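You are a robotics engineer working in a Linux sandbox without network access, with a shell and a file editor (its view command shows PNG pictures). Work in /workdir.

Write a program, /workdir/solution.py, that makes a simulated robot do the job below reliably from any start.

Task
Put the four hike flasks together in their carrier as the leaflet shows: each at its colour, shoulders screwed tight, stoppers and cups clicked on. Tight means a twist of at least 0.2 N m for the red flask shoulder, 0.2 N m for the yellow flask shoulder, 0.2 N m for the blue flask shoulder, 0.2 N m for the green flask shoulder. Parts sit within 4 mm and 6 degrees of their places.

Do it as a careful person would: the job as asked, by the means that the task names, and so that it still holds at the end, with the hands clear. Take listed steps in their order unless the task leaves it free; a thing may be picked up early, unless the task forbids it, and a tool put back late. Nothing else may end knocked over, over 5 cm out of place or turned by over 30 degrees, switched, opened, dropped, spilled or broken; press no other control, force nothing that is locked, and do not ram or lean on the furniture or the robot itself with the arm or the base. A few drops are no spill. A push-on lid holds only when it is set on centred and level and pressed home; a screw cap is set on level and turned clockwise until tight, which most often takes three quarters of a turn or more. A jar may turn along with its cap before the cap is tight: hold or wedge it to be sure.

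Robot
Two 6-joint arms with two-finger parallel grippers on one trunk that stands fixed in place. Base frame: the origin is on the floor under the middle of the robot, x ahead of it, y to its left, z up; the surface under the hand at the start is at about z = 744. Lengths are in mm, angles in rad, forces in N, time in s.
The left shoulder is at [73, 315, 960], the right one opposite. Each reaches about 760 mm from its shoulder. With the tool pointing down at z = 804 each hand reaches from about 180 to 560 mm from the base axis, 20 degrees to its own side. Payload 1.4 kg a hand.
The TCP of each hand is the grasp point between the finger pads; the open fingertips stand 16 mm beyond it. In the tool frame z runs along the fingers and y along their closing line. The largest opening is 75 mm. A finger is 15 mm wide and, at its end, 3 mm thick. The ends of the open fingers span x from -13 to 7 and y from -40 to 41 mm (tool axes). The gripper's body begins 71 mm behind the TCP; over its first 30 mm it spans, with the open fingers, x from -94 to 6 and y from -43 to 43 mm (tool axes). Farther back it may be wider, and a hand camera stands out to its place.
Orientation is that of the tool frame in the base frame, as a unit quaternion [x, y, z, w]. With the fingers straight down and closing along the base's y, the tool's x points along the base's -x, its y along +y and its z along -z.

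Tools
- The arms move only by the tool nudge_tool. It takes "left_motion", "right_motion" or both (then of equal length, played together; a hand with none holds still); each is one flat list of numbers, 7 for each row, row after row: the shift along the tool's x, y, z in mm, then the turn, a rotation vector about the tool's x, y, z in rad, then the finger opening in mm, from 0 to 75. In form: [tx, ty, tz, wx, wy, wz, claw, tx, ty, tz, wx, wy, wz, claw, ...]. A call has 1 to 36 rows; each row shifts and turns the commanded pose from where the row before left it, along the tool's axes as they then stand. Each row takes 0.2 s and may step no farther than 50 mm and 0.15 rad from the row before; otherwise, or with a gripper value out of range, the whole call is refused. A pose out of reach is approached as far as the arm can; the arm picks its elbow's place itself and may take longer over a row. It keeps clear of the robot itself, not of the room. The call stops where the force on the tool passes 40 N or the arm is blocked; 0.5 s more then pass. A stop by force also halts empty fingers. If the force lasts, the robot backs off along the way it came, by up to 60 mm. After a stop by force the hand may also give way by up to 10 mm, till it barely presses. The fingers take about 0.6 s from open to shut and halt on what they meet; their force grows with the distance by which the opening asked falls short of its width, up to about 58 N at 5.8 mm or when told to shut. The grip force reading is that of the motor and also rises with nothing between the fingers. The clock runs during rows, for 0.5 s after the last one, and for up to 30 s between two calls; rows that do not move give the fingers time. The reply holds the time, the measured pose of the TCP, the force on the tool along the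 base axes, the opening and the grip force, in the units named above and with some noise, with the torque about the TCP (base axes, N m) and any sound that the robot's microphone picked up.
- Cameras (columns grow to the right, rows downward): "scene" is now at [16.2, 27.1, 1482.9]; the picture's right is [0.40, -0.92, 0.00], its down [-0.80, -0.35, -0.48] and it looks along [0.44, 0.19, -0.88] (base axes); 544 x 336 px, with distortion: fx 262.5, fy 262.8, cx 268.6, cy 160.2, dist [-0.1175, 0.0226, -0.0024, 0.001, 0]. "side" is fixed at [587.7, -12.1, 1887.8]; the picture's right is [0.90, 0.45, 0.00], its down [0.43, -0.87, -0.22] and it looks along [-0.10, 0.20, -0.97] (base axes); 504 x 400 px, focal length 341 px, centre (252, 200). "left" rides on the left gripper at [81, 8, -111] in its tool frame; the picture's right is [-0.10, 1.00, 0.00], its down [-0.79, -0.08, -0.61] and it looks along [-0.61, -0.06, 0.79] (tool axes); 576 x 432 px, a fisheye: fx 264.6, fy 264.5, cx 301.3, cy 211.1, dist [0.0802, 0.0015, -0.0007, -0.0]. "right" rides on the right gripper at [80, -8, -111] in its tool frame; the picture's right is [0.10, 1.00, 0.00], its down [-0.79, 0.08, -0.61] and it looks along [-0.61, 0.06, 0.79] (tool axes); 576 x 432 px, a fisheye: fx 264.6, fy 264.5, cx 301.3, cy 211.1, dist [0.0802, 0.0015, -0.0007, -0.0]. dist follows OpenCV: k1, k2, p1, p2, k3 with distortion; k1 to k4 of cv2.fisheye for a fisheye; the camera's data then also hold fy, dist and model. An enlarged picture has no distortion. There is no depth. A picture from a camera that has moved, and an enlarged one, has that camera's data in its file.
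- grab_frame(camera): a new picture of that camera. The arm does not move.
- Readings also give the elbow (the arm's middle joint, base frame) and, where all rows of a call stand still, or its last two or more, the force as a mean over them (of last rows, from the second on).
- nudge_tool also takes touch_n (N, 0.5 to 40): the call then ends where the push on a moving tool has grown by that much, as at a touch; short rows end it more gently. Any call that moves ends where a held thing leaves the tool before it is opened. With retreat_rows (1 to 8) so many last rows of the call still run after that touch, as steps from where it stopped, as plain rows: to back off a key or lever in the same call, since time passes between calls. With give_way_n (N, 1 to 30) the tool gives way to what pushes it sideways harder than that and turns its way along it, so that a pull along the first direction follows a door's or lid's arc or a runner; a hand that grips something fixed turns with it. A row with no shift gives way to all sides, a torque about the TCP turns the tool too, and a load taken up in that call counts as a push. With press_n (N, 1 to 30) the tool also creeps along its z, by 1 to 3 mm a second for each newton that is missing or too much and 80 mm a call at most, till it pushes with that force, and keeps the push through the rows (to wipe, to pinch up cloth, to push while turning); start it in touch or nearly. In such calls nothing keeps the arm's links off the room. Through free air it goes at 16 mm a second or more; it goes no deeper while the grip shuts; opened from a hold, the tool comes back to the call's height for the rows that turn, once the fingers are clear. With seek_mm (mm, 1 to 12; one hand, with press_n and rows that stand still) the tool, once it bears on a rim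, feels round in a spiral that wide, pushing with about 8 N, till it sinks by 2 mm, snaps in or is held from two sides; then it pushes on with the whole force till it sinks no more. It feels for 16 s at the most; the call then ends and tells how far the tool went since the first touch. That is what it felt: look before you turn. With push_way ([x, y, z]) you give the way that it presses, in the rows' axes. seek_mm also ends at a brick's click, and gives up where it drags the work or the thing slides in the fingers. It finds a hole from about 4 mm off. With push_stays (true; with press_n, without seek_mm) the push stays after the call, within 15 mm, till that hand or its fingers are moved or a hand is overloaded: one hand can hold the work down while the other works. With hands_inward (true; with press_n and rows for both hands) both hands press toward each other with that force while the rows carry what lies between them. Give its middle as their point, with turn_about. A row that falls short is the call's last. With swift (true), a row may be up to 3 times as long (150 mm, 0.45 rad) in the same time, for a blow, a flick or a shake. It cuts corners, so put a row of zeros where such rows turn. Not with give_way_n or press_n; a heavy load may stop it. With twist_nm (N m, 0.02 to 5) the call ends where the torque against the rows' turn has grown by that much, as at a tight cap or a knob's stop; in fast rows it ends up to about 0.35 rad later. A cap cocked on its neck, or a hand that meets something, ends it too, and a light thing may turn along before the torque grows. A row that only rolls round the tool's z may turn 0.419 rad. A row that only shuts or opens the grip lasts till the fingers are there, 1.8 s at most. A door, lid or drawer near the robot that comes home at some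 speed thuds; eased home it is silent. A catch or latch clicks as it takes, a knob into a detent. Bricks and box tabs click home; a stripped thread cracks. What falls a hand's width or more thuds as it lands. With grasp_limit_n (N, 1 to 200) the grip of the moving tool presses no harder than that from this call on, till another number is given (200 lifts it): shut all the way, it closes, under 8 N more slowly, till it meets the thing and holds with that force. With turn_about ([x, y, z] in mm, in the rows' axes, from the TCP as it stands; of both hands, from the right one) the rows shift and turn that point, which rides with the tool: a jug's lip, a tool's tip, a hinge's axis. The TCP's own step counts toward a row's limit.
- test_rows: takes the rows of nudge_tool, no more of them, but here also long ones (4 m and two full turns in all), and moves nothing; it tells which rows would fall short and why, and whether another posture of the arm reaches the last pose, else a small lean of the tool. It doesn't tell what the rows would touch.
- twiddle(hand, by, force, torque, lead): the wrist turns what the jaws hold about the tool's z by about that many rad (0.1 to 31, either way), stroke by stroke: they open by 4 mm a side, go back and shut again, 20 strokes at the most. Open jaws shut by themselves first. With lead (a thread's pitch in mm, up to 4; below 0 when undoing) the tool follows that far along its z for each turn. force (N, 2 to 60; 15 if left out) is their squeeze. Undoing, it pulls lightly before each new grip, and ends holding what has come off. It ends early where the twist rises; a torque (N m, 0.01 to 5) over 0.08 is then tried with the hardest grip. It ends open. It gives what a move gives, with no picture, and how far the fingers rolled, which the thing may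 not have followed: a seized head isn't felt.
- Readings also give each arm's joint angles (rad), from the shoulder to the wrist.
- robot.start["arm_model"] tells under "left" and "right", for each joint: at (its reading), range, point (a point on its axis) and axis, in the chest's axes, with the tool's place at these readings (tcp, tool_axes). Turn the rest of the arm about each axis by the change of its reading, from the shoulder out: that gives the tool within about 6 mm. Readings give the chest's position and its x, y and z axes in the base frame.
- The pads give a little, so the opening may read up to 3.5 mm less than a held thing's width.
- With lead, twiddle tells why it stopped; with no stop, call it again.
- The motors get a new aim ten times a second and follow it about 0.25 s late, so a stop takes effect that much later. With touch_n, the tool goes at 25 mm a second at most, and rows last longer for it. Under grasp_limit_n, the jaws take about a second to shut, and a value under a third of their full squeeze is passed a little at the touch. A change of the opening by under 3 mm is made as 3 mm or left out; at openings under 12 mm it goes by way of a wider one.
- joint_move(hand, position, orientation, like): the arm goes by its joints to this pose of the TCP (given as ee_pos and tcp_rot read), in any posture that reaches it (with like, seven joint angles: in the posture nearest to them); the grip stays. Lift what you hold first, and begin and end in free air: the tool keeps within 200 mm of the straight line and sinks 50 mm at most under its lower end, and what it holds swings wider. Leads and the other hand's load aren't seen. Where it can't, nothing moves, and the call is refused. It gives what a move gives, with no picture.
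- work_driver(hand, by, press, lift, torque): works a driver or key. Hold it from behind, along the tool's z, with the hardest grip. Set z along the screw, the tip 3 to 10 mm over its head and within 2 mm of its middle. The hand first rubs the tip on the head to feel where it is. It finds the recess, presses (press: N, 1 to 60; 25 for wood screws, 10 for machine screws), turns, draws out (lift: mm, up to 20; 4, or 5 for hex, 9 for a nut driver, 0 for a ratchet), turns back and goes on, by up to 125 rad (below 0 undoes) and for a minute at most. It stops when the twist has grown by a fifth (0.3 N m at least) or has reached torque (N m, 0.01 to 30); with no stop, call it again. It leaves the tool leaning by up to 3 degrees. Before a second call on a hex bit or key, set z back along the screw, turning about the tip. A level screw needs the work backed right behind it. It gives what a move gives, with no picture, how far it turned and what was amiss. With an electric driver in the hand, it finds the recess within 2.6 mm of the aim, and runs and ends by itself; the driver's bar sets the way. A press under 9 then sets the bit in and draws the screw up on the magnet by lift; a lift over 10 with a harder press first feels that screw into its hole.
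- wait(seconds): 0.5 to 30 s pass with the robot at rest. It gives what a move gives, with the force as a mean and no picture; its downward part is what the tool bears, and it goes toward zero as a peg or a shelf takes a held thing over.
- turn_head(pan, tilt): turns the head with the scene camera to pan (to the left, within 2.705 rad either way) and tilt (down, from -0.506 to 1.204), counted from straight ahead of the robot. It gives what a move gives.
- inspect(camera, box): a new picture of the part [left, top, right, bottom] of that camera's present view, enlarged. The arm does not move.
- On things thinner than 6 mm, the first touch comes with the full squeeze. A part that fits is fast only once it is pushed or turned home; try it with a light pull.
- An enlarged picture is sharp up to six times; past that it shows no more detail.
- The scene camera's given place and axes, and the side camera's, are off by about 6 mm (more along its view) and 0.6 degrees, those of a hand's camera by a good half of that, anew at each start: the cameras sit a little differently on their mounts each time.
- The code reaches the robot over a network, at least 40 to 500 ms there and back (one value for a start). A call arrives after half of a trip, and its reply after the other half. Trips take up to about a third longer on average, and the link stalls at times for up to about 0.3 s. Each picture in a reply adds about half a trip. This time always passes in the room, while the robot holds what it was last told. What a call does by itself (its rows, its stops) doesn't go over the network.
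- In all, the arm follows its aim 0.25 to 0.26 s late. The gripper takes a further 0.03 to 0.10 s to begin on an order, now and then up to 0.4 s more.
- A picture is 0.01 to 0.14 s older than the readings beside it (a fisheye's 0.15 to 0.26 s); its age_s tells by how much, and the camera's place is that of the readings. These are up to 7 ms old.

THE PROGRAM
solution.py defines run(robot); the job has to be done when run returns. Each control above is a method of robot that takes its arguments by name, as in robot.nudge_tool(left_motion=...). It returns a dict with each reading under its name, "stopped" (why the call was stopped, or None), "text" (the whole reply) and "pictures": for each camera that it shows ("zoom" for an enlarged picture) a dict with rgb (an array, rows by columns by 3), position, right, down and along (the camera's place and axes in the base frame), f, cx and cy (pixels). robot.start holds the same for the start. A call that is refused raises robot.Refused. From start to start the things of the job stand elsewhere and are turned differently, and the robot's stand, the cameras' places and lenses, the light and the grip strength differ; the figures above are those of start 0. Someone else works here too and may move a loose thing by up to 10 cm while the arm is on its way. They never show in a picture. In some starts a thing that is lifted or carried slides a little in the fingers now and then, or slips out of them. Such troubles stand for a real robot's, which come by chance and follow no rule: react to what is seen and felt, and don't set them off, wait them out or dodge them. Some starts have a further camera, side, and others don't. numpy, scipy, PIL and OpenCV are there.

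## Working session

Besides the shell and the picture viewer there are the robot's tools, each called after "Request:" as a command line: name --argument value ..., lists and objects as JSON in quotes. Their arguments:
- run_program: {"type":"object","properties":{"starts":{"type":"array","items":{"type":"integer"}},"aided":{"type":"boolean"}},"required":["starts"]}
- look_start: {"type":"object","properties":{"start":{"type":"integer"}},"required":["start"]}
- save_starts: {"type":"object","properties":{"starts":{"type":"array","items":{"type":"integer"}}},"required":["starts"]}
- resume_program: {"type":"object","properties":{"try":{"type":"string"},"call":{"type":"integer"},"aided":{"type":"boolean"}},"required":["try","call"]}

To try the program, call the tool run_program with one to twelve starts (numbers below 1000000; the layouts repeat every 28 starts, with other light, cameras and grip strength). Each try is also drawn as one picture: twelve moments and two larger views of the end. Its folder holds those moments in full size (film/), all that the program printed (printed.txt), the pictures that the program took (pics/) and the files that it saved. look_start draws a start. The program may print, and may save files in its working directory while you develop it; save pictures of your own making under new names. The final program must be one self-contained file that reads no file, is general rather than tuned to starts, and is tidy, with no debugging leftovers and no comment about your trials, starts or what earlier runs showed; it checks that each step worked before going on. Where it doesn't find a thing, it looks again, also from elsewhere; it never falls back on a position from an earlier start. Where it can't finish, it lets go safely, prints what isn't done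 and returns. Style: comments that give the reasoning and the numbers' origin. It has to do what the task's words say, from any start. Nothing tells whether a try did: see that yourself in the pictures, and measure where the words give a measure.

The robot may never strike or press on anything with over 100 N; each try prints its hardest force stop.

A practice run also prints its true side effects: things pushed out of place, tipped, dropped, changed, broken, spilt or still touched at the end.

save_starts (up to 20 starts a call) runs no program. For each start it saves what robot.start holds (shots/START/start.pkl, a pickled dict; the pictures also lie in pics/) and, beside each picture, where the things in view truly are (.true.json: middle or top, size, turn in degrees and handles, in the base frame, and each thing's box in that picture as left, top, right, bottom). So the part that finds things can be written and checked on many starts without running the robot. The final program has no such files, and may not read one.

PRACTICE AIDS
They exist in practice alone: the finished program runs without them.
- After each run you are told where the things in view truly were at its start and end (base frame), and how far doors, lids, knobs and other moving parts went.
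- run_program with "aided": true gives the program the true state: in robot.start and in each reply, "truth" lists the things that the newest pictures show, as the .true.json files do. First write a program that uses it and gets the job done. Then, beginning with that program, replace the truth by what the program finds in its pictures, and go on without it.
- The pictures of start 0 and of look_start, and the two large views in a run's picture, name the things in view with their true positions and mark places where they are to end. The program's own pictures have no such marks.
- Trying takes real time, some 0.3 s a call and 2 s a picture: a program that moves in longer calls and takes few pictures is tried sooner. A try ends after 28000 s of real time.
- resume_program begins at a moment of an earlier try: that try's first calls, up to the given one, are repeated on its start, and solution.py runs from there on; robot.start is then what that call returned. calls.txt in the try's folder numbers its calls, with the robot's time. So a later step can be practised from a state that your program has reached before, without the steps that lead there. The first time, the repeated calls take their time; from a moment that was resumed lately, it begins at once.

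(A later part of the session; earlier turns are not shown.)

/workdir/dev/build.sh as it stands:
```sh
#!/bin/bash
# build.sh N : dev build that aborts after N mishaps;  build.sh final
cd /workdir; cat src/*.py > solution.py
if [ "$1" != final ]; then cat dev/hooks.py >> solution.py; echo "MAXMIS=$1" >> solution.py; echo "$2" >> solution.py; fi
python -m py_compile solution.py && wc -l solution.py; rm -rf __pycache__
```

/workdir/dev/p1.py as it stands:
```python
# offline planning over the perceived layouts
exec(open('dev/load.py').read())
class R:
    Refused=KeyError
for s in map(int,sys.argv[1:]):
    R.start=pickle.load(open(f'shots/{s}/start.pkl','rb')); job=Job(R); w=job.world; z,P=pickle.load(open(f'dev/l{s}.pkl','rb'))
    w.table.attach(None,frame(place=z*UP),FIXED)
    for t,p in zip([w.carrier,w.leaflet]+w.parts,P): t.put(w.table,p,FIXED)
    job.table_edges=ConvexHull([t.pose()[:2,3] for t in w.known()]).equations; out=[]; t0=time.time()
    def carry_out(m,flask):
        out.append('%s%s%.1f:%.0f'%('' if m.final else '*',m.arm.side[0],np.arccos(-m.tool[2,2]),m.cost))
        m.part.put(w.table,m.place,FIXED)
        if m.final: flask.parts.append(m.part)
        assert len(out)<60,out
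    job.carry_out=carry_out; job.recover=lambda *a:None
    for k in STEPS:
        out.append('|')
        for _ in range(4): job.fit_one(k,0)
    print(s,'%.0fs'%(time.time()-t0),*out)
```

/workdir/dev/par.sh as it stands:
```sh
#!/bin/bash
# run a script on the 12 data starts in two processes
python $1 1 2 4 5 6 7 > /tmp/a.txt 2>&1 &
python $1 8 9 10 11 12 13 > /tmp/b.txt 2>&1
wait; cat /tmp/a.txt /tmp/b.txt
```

```bash
cd /workdir && cat src/h_job.py
```

```text
# ---------------------------------------------------------------------------- the job

IN_HAND = np.array([1.0, 0.4, 1.0, 0.006, 0.012, 0.006])  # doubt of a part just taken (tool axes)
SLIDE = np.array([4.0, 0.4, 4.0, 0.01, 0.1, 0.01])        # of one that has slid in the fingers
IN_FLASK = np.array([0.5, 0.5, 0.3, 0.003, 0.003, 0])     # and of one that sits in its flask
TIGHT = 0.28     # N m: the 0.2 that are asked for, and twice the scatter of the reading
THREAD = 13.0    # rad from setting a shoulder on till it begins to get tight, slip included
LIGHT_PUSH, HARD_PUSH = 8, 28  # N on a shoulder while it runs down, and to tighten it
SEATED = 2.5     # mm that a part may be off its seat: the 4 that are allowed, less the doubt


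class Flask:
    """A well of the carrier, with the parts that are done in it."""

    def __init__(self, world, colour):
        self.carrier, self.colour, self.parts = world.carrier, colour, []

    def due(self):
        """The kind of part that comes next."""
        return [*STEPS, None][len(self.parts)]

    def place(self, height):
        """An upright pose this far above the well's floor, on the case's axis if that is in."""
        point = carry(self.carrier.pose(), WELLS[self.colour] + height * UP)
        if self.parts:
            point[:2] = carry(self.parts[0].pose(), height * UP)[:2]
        return frame(place=point)

    def miss(self, part):
        """How far the part's foot is beside its seat, and how far above it."""
        miss = part.pose()[:3, 3] - self.place(STEPS[part.kind].seat)[:3, 3]
        return np.linalg.norm(miss[:2]), miss[2]

    def height_of(self, part):
        return STEPS[part.kind].seat + self.miss(part)[1]

    def holder(self):
        """What the next part rides on. A case has some play in its well, and takes all along."""
        return self.parts[0] if self.parts else self.carrier

    def has_in_mouth(self, part):
        return part.parent is self.holder() and part not in self.parts and self.miss(part)[0] < 10

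    def loosen(self):
        self.holder().loosen(1 if self.parts else 0)

    def centre(self, part, height, doubt):
        """The part is in the mouth, which centres it, at a height that is in doubt."""
        place = self.place(max(height, STEPS[part.kind].seat))
        part.put(self.holder(), place, IN_FLASK + (0, 0, doubt, 0, 0, 0))
        self.loosen()

    def add(self, part):
        self.centre(part, STEPS[part.kind].seat, 0)
        self.parts.append(part)


class Job:
    """The steps of the work, each with its check."""

    def __init__(self, robot):
        self.rig = Rig(robot)
        self.world, self.sight = self.rig.world, Sight(self.rig)
        self.flasks = [Flask(self.world, colour) for colour in COLOURS]
        self.table_edges = None

    def survey(self, _):
        self.sight.find_lost(fallen=False)
        if not self.world.carrier.parent:
            raise Mishap("the carrier is not to be seen")
        for arm in self.rig.arms:
            list(self.sight.tour(arm))
        # Between the things that stand on it, there is surely table.
        self.table_edges = ConvexHull([thing.pose()[:2, 3]
                                       for thing in self.world.known()]).equations

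    def free_places(self, part, leans, count):
        """Poses for the part at so many points of the table: with much room around them, away
        from the table's edges, and where both arms work well."""
        shape = part.shape
        spots = np.array(box(range(260, 560, 15), range(-250, 660, 15),
                             [self.world.table.pose()[2, 3]]))
        inside = -(spots[:, :2] @ self.table_edges[:, :2].T + self.table_edges[:, 2]).max(axis=1)
        room = np.minimum(self.world.room(spots + 10 * UP, part) - shape.radius, inside + 15)
        merit = np.minimum(room, 70) - 0.12 * np.linalg.norm(spots[:, :2] - (370, 30), axis=1)
        chosen, places = [], []
        for spot in spots[room > 15][np.argsort(-merit[room > 15])]:
            if len(chosen) < count and all(np.linalg.norm(spot - other) > 70 for other in chosen):
                poses = [shifted(stance(shape, *lean), spot) for lean in leans]
                poses = [pose for pose in poses if shape.radius + 12 < self.world.room(
                    carry(pose, np.outer(np.linspace(10, shape.height - 10, 5), UP)), part).min()]
                chosen += [spot] * bool(poses)
                places += poses
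        return places

    def stops(self, part):
        """The places where the part may stand, and those where it may lie, on its way."""
        lying = [] if stands(part.pose()) else box(HEADINGS[::6], [np.pi / 2])
        return self.free_places(part, [(0, 0)], 8), self.free_places(part, lying, 6)

    def holds(self, arm, part):
        """All parts are at least half as wide as their widest place wherever they are held."""
        return arm.opening == 0 and part.shape.radius < arm.hand.width < 2 * part.shape.radius + 4

    def take(self, move):
        """Grip the part where it is."""
        arm, part, leeway = move.arm, move.part, STEPS[move.part.kind].leeway
        arm.opening = opening_for(part)

        def sighted():
            self.sight.confirm(arm, part)
            tool = holding(part.pose(), move.grip, move.tool)
            return shifted(tool, Room(arm.hand, arm.opening).lift(tool) * UP)

        leeway = leeway if stands(part.pose()) else 2
        self.rig.travel(arm, backed_off(move.tool, part.shape, part.pose()))
        tool = sighted()
        arm.settle(backed_off(tool, part.shape, part.pose()), 3, 3 * leeway + 3)
        arm.line(shifted(tool, 3 * UP))
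        arm.settle(tool, 2, leeway)
        tool = sighted()
        if not arm.is_at(tool, 2.5, leeway + 0.5):
            arm.settle(tool, 2, leeway)
        self.close_on(arm, part)

    def close_on(self, arm, part):
        hand = arm.hand
        own, point = inverse(hand.pose()) @ part.pose(), pinched(hand.pose(), part.pose())
        arm.fingers(0)
        if not self.holds(arm, part):
            raise Mishap(f"the fingers closed to {hand.width} mm on the {part}")
        # The pads centre the part between them, and turn it parallel to them.
        turn = np.cross(own[:3, 2], unit(own[:3, 2] * (1, 0, 1)))
        own = twist(np.r_[0, -carry(own, point)[1], 0, turn], carry(own, point)) @ own
        part.attach(hand, hand.pose() @ own, IN_HAND, point)

    def measure_held(self, arm, part):
        """Look how the part sits in the fingers now, as it may have slid. Gives the grip."""
        picture, matches = self.sight.look(arm)
        if not self.holds(arm, part):
            raise Mishap(f"the {part} has left the fingers")
        unslid = self.world.covariance.copy()
        part.doubt(SLIDE)
        slid = self.world.match(picture, arm.hand.camera, part)
        if slid.good and slid.score > matches[part].score + 0.12:
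            slid.accept()
        else:
            self.world.covariance = unslid
        return inverse(part.pose()) @ arm.hand.pose()

    def line_up(self, arm, part, place, like):
        """Bring the held part exactly to the place, which is a function as each look refines it."""
        for _ in range(4):
            grip = self.measure_held(arm, part)
            miss = part.pose()[:3, 3] - place()[:3, 3]
            if np.linalg.norm(miss[:2]) < 1.3 and abs(miss[2]) < 5:
                break
            tool = holding(place(), grip, like)
            if not arm.is_at(tool, 8, 8):
                arm.line(shifted(tool, 4 * UP))
            arm.settle(tool, 1.2, 4.5)
        return grip

    def carry_to(self, arm, part, flask, place, final):
        """Carry the held part to above the place. Gives the tool's pose for leaving it there."""
        grip, step = inverse(part.pose()) @ arm.hand.pose(), STEPS[part.kind]
        cost, tool = Planner([arm], part, flask).leaving(
            arm, holding(np.eye(4), grip, np.eye(4)), place, final)
        if cost == np.inf:
            raise Mishap(f"the {part} sits awkwardly in the fingers")
        self.rig.travel(arm, shifted(tool, (ARRIVE + final * (step.mouth - step.seat)) * UP))
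        part.doubt(IN_HAND * (1, 0, 1, 0, 1, 0))
        return tool

    def let_go(self, arm, part):
        """Open the fingers and draw them back, evenly on both sides of the part."""
        arm.fingers(opening_for(part))
        tool, pose = arm.hand.pose(), part.pose()
        aside = (carry(pose, pinched(tool, pose)) - tool[:3, 3]) @ tool[:3, 1]
        arm.line(backed_off(shifted(tool, aside * tool[:3, 1]), part.shape, pose))

    def set_down(self, arm, part, flask, place):
        tool = self.carry_to(arm, part, flask, place, False)
        grip = self.line_up(arm, part, lambda: shifted(place, HOVER * UP), tool)
        arm.shake(arm.joints_for(holding(shifted(place, -5 * UP), grip, tool)) + arm.sag, 6)
        arm.relax()
        aside = (part.middle() - carry(place, part.shape.middle)) * (1, 1, 0)
        part.put(self.world.table, shifted(place, aside), FIXED)
        part.loosen(3)
        self.let_go(arm, part)
        self.sight.confirm(arm, part)

    def insert(self, arm, part, flask):
        """Lower the held part into or onto the flask, till it rests there."""
        step = STEPS[part.kind]
        tool = self.carry_to(arm, part, flask, flask.place(step.seat), True)
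        flask.loosen()
        self.sight.confirm_carrier(arm)

        def tool_at(height):
            return holding(flask.place(height), grip, tool)

        def sinks(offset):
            entered = step.mouth - 14
            arm.shake(arm.joints_for(shifted(tool_at(entered), offset)) + arm.sag, 10)
            if flask.height_of(part) < step.mouth - 6:
                if entered - step.rest > 20:
                    arm.line(tool_at(step.rest + 10), 0.2)
                arm.shake(arm.joints_for(tool_at(step.rest - 3)) + arm.sag, 8)
                arm.push(4, strength=1.5)
            return flask.height_of(part) < step.rest + 3 or "snap" in self.rig.heard

        # The camera is least sure along its view, so further tries go nearer and farther first.
        ahead, aside = np.cross(tool[:3, 1], UP), tool[:3, 1]
        for offset in (0 * ahead, 3 * ahead, -3 * ahead, 2.5 * aside, -2.5 * aside):
            grip = self.line_up(arm, part,
                                lambda: shifted(flask.place(step.mouth + HOVER), offset), tool)
            rests = False
            try:
                rests = sinks(offset)
            finally:
                if not rests:  # whatever comes next, the only way out is straight up
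                    arm.relax()
                    arm.line(tool_at(step.mouth + HOVER))
            if rests:
                return
        raise Mishap(f"the {part} does not go into the {flask.colour} flask")

    def click_on(self, arm, part):
        """Press ever harder till the part snaps home. Push fits take up to about 25 N."""
        for force in (12, 19, 25, 30, 34):
            if "snap" in self.rig.heard:
                return
            arm.push(force)
        if "snap" not in self.rig.heard:
            raise Mishap(f"the {part} did not click")

    def twist_on(self, arm, axis):
        """The torque that resisted a clockwise turn about this upright axis as the last move
        ended. It is read at once, as the work creeps and so takes it off within a second."""
        reply, lever = self.rig.reply, (arm.hand.pose()[:3, 3] - axis) / 1000
        return reply[arm.side + "_torque"][2] + np.cross(lever, reply[arm.side + "_wrist_force"])[2]

    def screw(self, arm, part, flask):
        """Turn the shoulder clockwise, stroke by stroke, till it is tight.

        For the last stroke, a hard push wedges the case on the floor of its well. That holds
        about 0.02 N m for each newton, and then slips, so the thread cannot be overdone. The
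        arm's own friction is in the torque reading, too: the light strokes tell how much."""
        step = STEPS["shoulder"]
        grip = grip_at(step.grip, np.arctan2(-arm.hand.pose()[2, 0], -arm.hand.pose()[2, 2]))
        room = Room(arm.hand, OPEN, flask.parts)
        _, first, last = best_stroke(room.costs(part.shape, flask.place(step.seat), grip, HOVER))

        def tool_at(heading):
            return flask.place(flask.height_of(part)) @ frame(about(2, heading)) @ grip

        def swing(end, force):
            start = bearing(arm.hand.pose()[:3, 1] @ about(2, end + np.pi / 2)) + end
            arm.follow([arm.joints_for(tool_at(at)) for at in np.linspace(start, end, 13)[1:]],
                       force=force)
            return start - end

        def take_again(heading):
            arm.relax()
            flask.centre(part, flask.height_of(part), 1.5)
            arm.fingers(OPEN)
            arm.anchor()
            swing(heading, 0)
            self.sight.look(arm)
            arm.settle(tool_at(heading), 2, step.leeway)
            self.close_on(arm, part)

        turned, light = swing(last, LIGHT_PUSH), []
        while turned < 1.6 * THREAD:
            take_again(first)
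            turned += swing(last, LIGHT_PUSH)
            light.append(self.twist_on(arm, part.middle()))
            print('stroke', round(turned, 1), round(light[-1], 2), 0, 8, np.round(flask.miss(part), 1))
            if turned > THREAD:
                take_again(min(first, last + 0.7))
                swing(last, HARD_PUSH)
                print('stroke', round(turned, 1), round(self.twist_on(arm, part.middle()), 2), 0, 28, np.round(flask.miss(part), 1))
                if self.twist_on(arm, part.middle()) - np.median(light) > TIGHT:
                    return
        raise Mishap(f"the {part} does not get tight")

    def carry_out(self, move, flask):
        arm, part = move.arm, move.part
        in_mouth = move.final and flask.has_in_mouth(part)
        self.take(move)
        if not in_mouth:
            self.rig.heard = ""
            arm.line(shifted(arm.hand.pose(), ARRIVE * UP))
            if not move.final:
                return self.set_down(arm, part, flask, move.place)
            self.insert(arm, part, flask)
        try:
            if part.kind == "shoulder":
                self.screw(arm, part, flask)
            elif part.kind in ("stopper", "cup"):
                self.click_on(arm, part)
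        finally:
            arm.relax()
            flask.centre(part, flask.height_of(part), 2)
            self.let_go(arm, part)
        match = self.sight.look(arm)[1][part]
        print('end', np.round(flask.miss(part), 1), round(match.score, 2))
        if match.gone:
            part.parent = None
        if match.gone or flask.miss(part)[1] > SEATED:
            raise Mishap(f"the {part} does not sit right")
        flask.add(part)

    def recover(self):
        """Get both hands empty and clear after a mishap."""
        for arm in self.rig.arms:
            for part in self.world.parts:
                if part.parent is arm.hand and not self.holds(arm, part):
                    part.parent = None
                    self.rig.call("wait", seconds=5)  # till it has stopped rolling
                elif part.parent is arm.hand:
                    planner = Planner([arm], part, self.flasks[0])
                    grip = holding(np.eye(4), inverse(part.pose()) @ arm.hand.pose(), np.eye(4))
                    self.set_down(arm, part, self.flasks[0], min(
                        itertools.chain(*self.stops(part)),
                        key=lambda place: planner.leaving(arm, grip, place, False)[0]))
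            if not arm.parked:
                arm.back_out()

    def attempt(self, action, tries):
        """Do something, and after a mishap clear the hands and do it anew. True once it is done."""
        for earlier in range(tries):
            try:
                if earlier:
                    self.recover()
                action(earlier)
                return True
            except Mishap as mishap:
                print(f"Mishap: {mishap}.")
        return False

    def choose(self, pairs):
        """The easiest move for these pairs of part and flask, and the flask that it is for."""
        begun = [(part, flask) for part, flask in pairs if flask.has_in_mouth(part)]
        # Like parts go to the far wells first, so that the arm need not reach over neighbours.
        farthest = max((flask for _, flask in pairs),
                       key=lambda flask: np.linalg.norm(flask.place(0)[:3, 3] - ARM_BASE["left"]))
        pairs = begun or [(part, flask) for part, flask in pairs
                          if part.parent and (part.colour in COLOURS or flask is farthest)]
        best = Move(np.inf), None
        for detours, good_enough in ((False, 9), (True, 12)):
            for part, flask in pairs:
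                move = Planner(self.rig.arms, part, flask).next_move(
                    *self.stops(part) if detours else ())
                best = min(best, (move, flask), key=lambda choice: choice[0].cost)
                if detours and best[0].cost < good_enough:
                    break
            if best[0].cost < good_enough:
                break
        if best[0].cost == np.inf:
            raise Mishap("none of the parts that are due can be found and reached")
        return best

    def fit_one(self, kind, earlier):
        """Give one more of the flasks that are ready for it its part of this kind."""
        done = [part for flask in self.flasks for part in flask.parts]
        pairs = [(part, flask) for part in self.world.parts for flask in self.flasks
                 if part.kind == kind == flask.due() and part not in done
                 and part.colour in (flask.colour, "grey")]
        if earlier:
            self.sight.find_lost(True, pairs)
        for _ in range(6):
            move, flask = self.choose(pairs)
            self.carry_out(move, flask)
            if move.final:
                return
        raise Mishap(f"setting down does not make any {kind} easier to take")

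    def stand_clear(self, _):
        """Park the arms, and see that no flask has lost its top."""
        picture = self.sight.overview(HEAD_PANS[0])
        for flask in self.flasks:
            if flask.parts and self.world.match(picture, self.world.head, flask.parts[-1]).gone:
                flask.parts.pop()

    def do(self):
        if self.attempt(self.survey, 3):
            for kind, _ in box(STEPS, self.flasks):
                if not self.attempt(functools.partial(self.fit_one, kind), 7):
                    self.attempt(lambda _: self.recover(), 2)
                    break
        self.attempt(self.stand_clear, 3)


def run(robot):
    job = Job(robot)
    job.do()
    for flask in job.flasks:
        missing = list(STEPS)[len(flask.parts):]
        print(f"The {flask.colour} flask", "still lacks: " + ", ".join(missing) + "."
              if missing else "is done.")
```

```bash
cd /workdir && time dev/par.sh dev/p1.py
```

```text
1 22s | l0.5:1 l0.5:1 l0.5:2 l0.7:5 | l0.8:3 l0.9:5 *r0.6:6 l0.7:2 *r0.9:6 l0.6:2 | l0.5:5 l0.5:6 l0.5:7 l0.6:9 | l0.6:3 l0.5:3 l0.5:2 l0.6:4 | l0.5:2 l0.6:3 l0.7:4 *r0.5:6 l0.5:2
2 24s | l0.5:1 l0.6:1 l0.7:3 l1.0:8 | r1.0:6 l0.9:7 *r0.8:6 l0.7:2 *r0.9:6 l0.6:2 | l0.5:5 l0.4:6 l0.5:6 l0.6:10 | l0.5:2 l0.5:2 l0.5:2 l0.5:2 | l0.5:2 l0.5:2 l0.5:3 l0.6:3
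4 18s | l0.5:1 l0.5:1 l0.6:2 l0.8:6 | l0.7:2 l0.7:3 l0.8:3 l0.8:4 | l0.4:4 l0.4:5 l0.4:6 l0.5:6 | l0.5:2 l0.4:2 l0.4:2 l0.5:2 | l0.5:2 l0.5:2 l0.5:2 l0.5:2
5 16s | l0.5:1 l0.7:2 l0.6:2 l0.9:6 | l0.8:3 l0.7:2 l0.8:3 l1.0:7 | l0.4:4 l0.4:6 l0.6:7 l0.6:9 | l0.6:3 l0.5:2 l0.5:2 l0.5:2 | l0.5:2 l0.5:2 l0.6:3 l0.7:4
6 16s | l0.5:1 l0.6:1 l0.6:2 l0.8:5 | l0.8:3 l0.7:2 l1.0:6 l1.0:7 | l0.5:6 l0.5:7 l0.6:7 l0.6:8 | l0.6:2 l0.5:2 l0.5:2 l0.5:2 | l0.6:3 l0.6:3 l0.6:4 l0.6:4
7 18s | l0.5:1 l0.6:1 l0.5:1 l0.7:2 | l0.7:2 l0.8:3 l0.9:4 l1.0:7 | l0.3:4 l0.3:5 l0.1:6 l0.5:8 | l0.5:1 l0.4:1 l0.4:1 l0.3:2 | l0.4:1 l0.6:2 l0.5:2 l0.4:3
8 19s | l0.5:1 l0.5:1 l0.5:1 l0.7:3 | r0.7:2 l0.7:3 l0.9:5 *r0.7:5 l0.6:1 | l0.3:4 l0.4:5 l0.3:5 l0.5:6 | l0.5:2 l0.5:1 l0.5:2 l0.5:2 | l0.5:2 l0.5:2 l0.5:2 l0.6:3
9 16s | l0.5:1 l0.7:2 l0.9:4 *l1.2:7 l0.5:2 | l0.7:2 l0.9:5 l0.9:4 l1.0:7 | l0.5:5 l0.5:5 l0.4:6 l0.5:6 | l0.5:2 l0.5:2 l0.5:2 l0.5:2 | l0.5:2 l0.5:2 l0.5:3 l0.6:3
10 23s | l0.6:1 l0.6:1 l0.6:2 l0.9:6 | l0.8:3 l0.8:5 l1.0:7 *r0.6:6 l0.7:2 | l0.6:6 l0.5:7 l0.6:8 l0.6:10 | l0.7:3 l0.6:2 l0.6:2 l0.5:2 | l0.6:3 l0.7:4 l0.6:4 l0.9:7
11 23s | l0.5:1 l0.5:1 l0.7:4 l1.0:7 | l0.8:3 l1.1:9 *r1.2:8 l0.7:2 *r0.6:6 l0.7:2 | l0.5:5 l0.5:6 l0.5:7 l0.6:8 | l0.6:2 l0.5:2 l0.5:3 l0.5:2 | l0.5:2 l0.6:3 l0.6:3 l0.6:3
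12 29s | l0.5:1 l0.6:1 l0.7:3 *l1.1:7 r0.6:2 | r0.8:3 r0.9:5 *r1.0:7 l0.7:2 *r0.7:6 l0.7:2 | l0.5:5 l0.5:6 l0.6:8 l0.7:10 | r0.6:3 l0.6:2 l0.5:2 l0.5:2 | l0.6:3 l0.6:3 r0.7:3 l0.6:3
13 23s | l0.5:1 l0.5:1 l0.5:2 *l1.1:7 l0.5:1 | l0.7:2 l0.7:2 l0.9:5 *r0.7:5 l0.5:1 | l0.3:4 l0.4:5 l0.4:6 l0.5:6 | l0.5:2 l0.5:1 l0.4:2 l0.4:1 | l0.4:2 l0.4:2 l0.5:2 l0.6:3
real	2m12.221s
user	4m2.121s
sys	0m1.369s
```

```bash
cd /workdir && time KINDS=liner dev/par.sh dev/p2.py
```

```text
1 _l15*l8l3/17s | *r13l3/4s | *l8l2/4s | *l11l2/4s
2 *r7l2/5s | li(653,174 d607 a111 room11) FAIL 1s | _r12*r6l2/26s | _l12*r6l2/25s
4 *r8l2/5s | *l11l2/4s | *l7l1/6s | _r11*r6l2/26s
5 *r10l3/3s | _l15*r8l2/15s | *l8l2/4s | _r14*l8l2/24s
6 _l16*l8l3/18s | *r8l2/5s | li(680,126 d644 a99 room10) FAIL 0s | li(680,51 d669 a120 room6) FAIL 0s
7 *l7l2/6s | *r6l1/5s | *l7l1/5s | *r6l1/4s
8 *r8l2/4s | *r13l2/4s | _r16*r7l1/23s | _l26*l11l1/23s
9 *l12l2/4s | _r21*l9l2/20s | *r8l2/4s | *l8l2/4s
10 *r9l3/6s | li(715,153 d672 a-77 room31) FAIL 0s | *l9l3/4s | _l13*r8l2/24s
11 *l10l3/4s | *r8l2/3s | *r8l2/3s | _r12*r7l2/16s
12 _r14*r8r3/22s | *r10l3/4s | li(699,114 d666 a-118 room14) FAIL 1s | _l31*l7l2/24s
13 *r14l2/5s | _l13*l6l2/23s | *l14l2/4s | li(636,329 d577 a-90 room9) FAIL 1s
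real	4m48.588s
user	9m1.434s
sys	0m0.792s
```

```bash
cd /workdir && dev/build.sh 10 && cp -r src /tmp/src_033
```

```text
1981 solution.py
```

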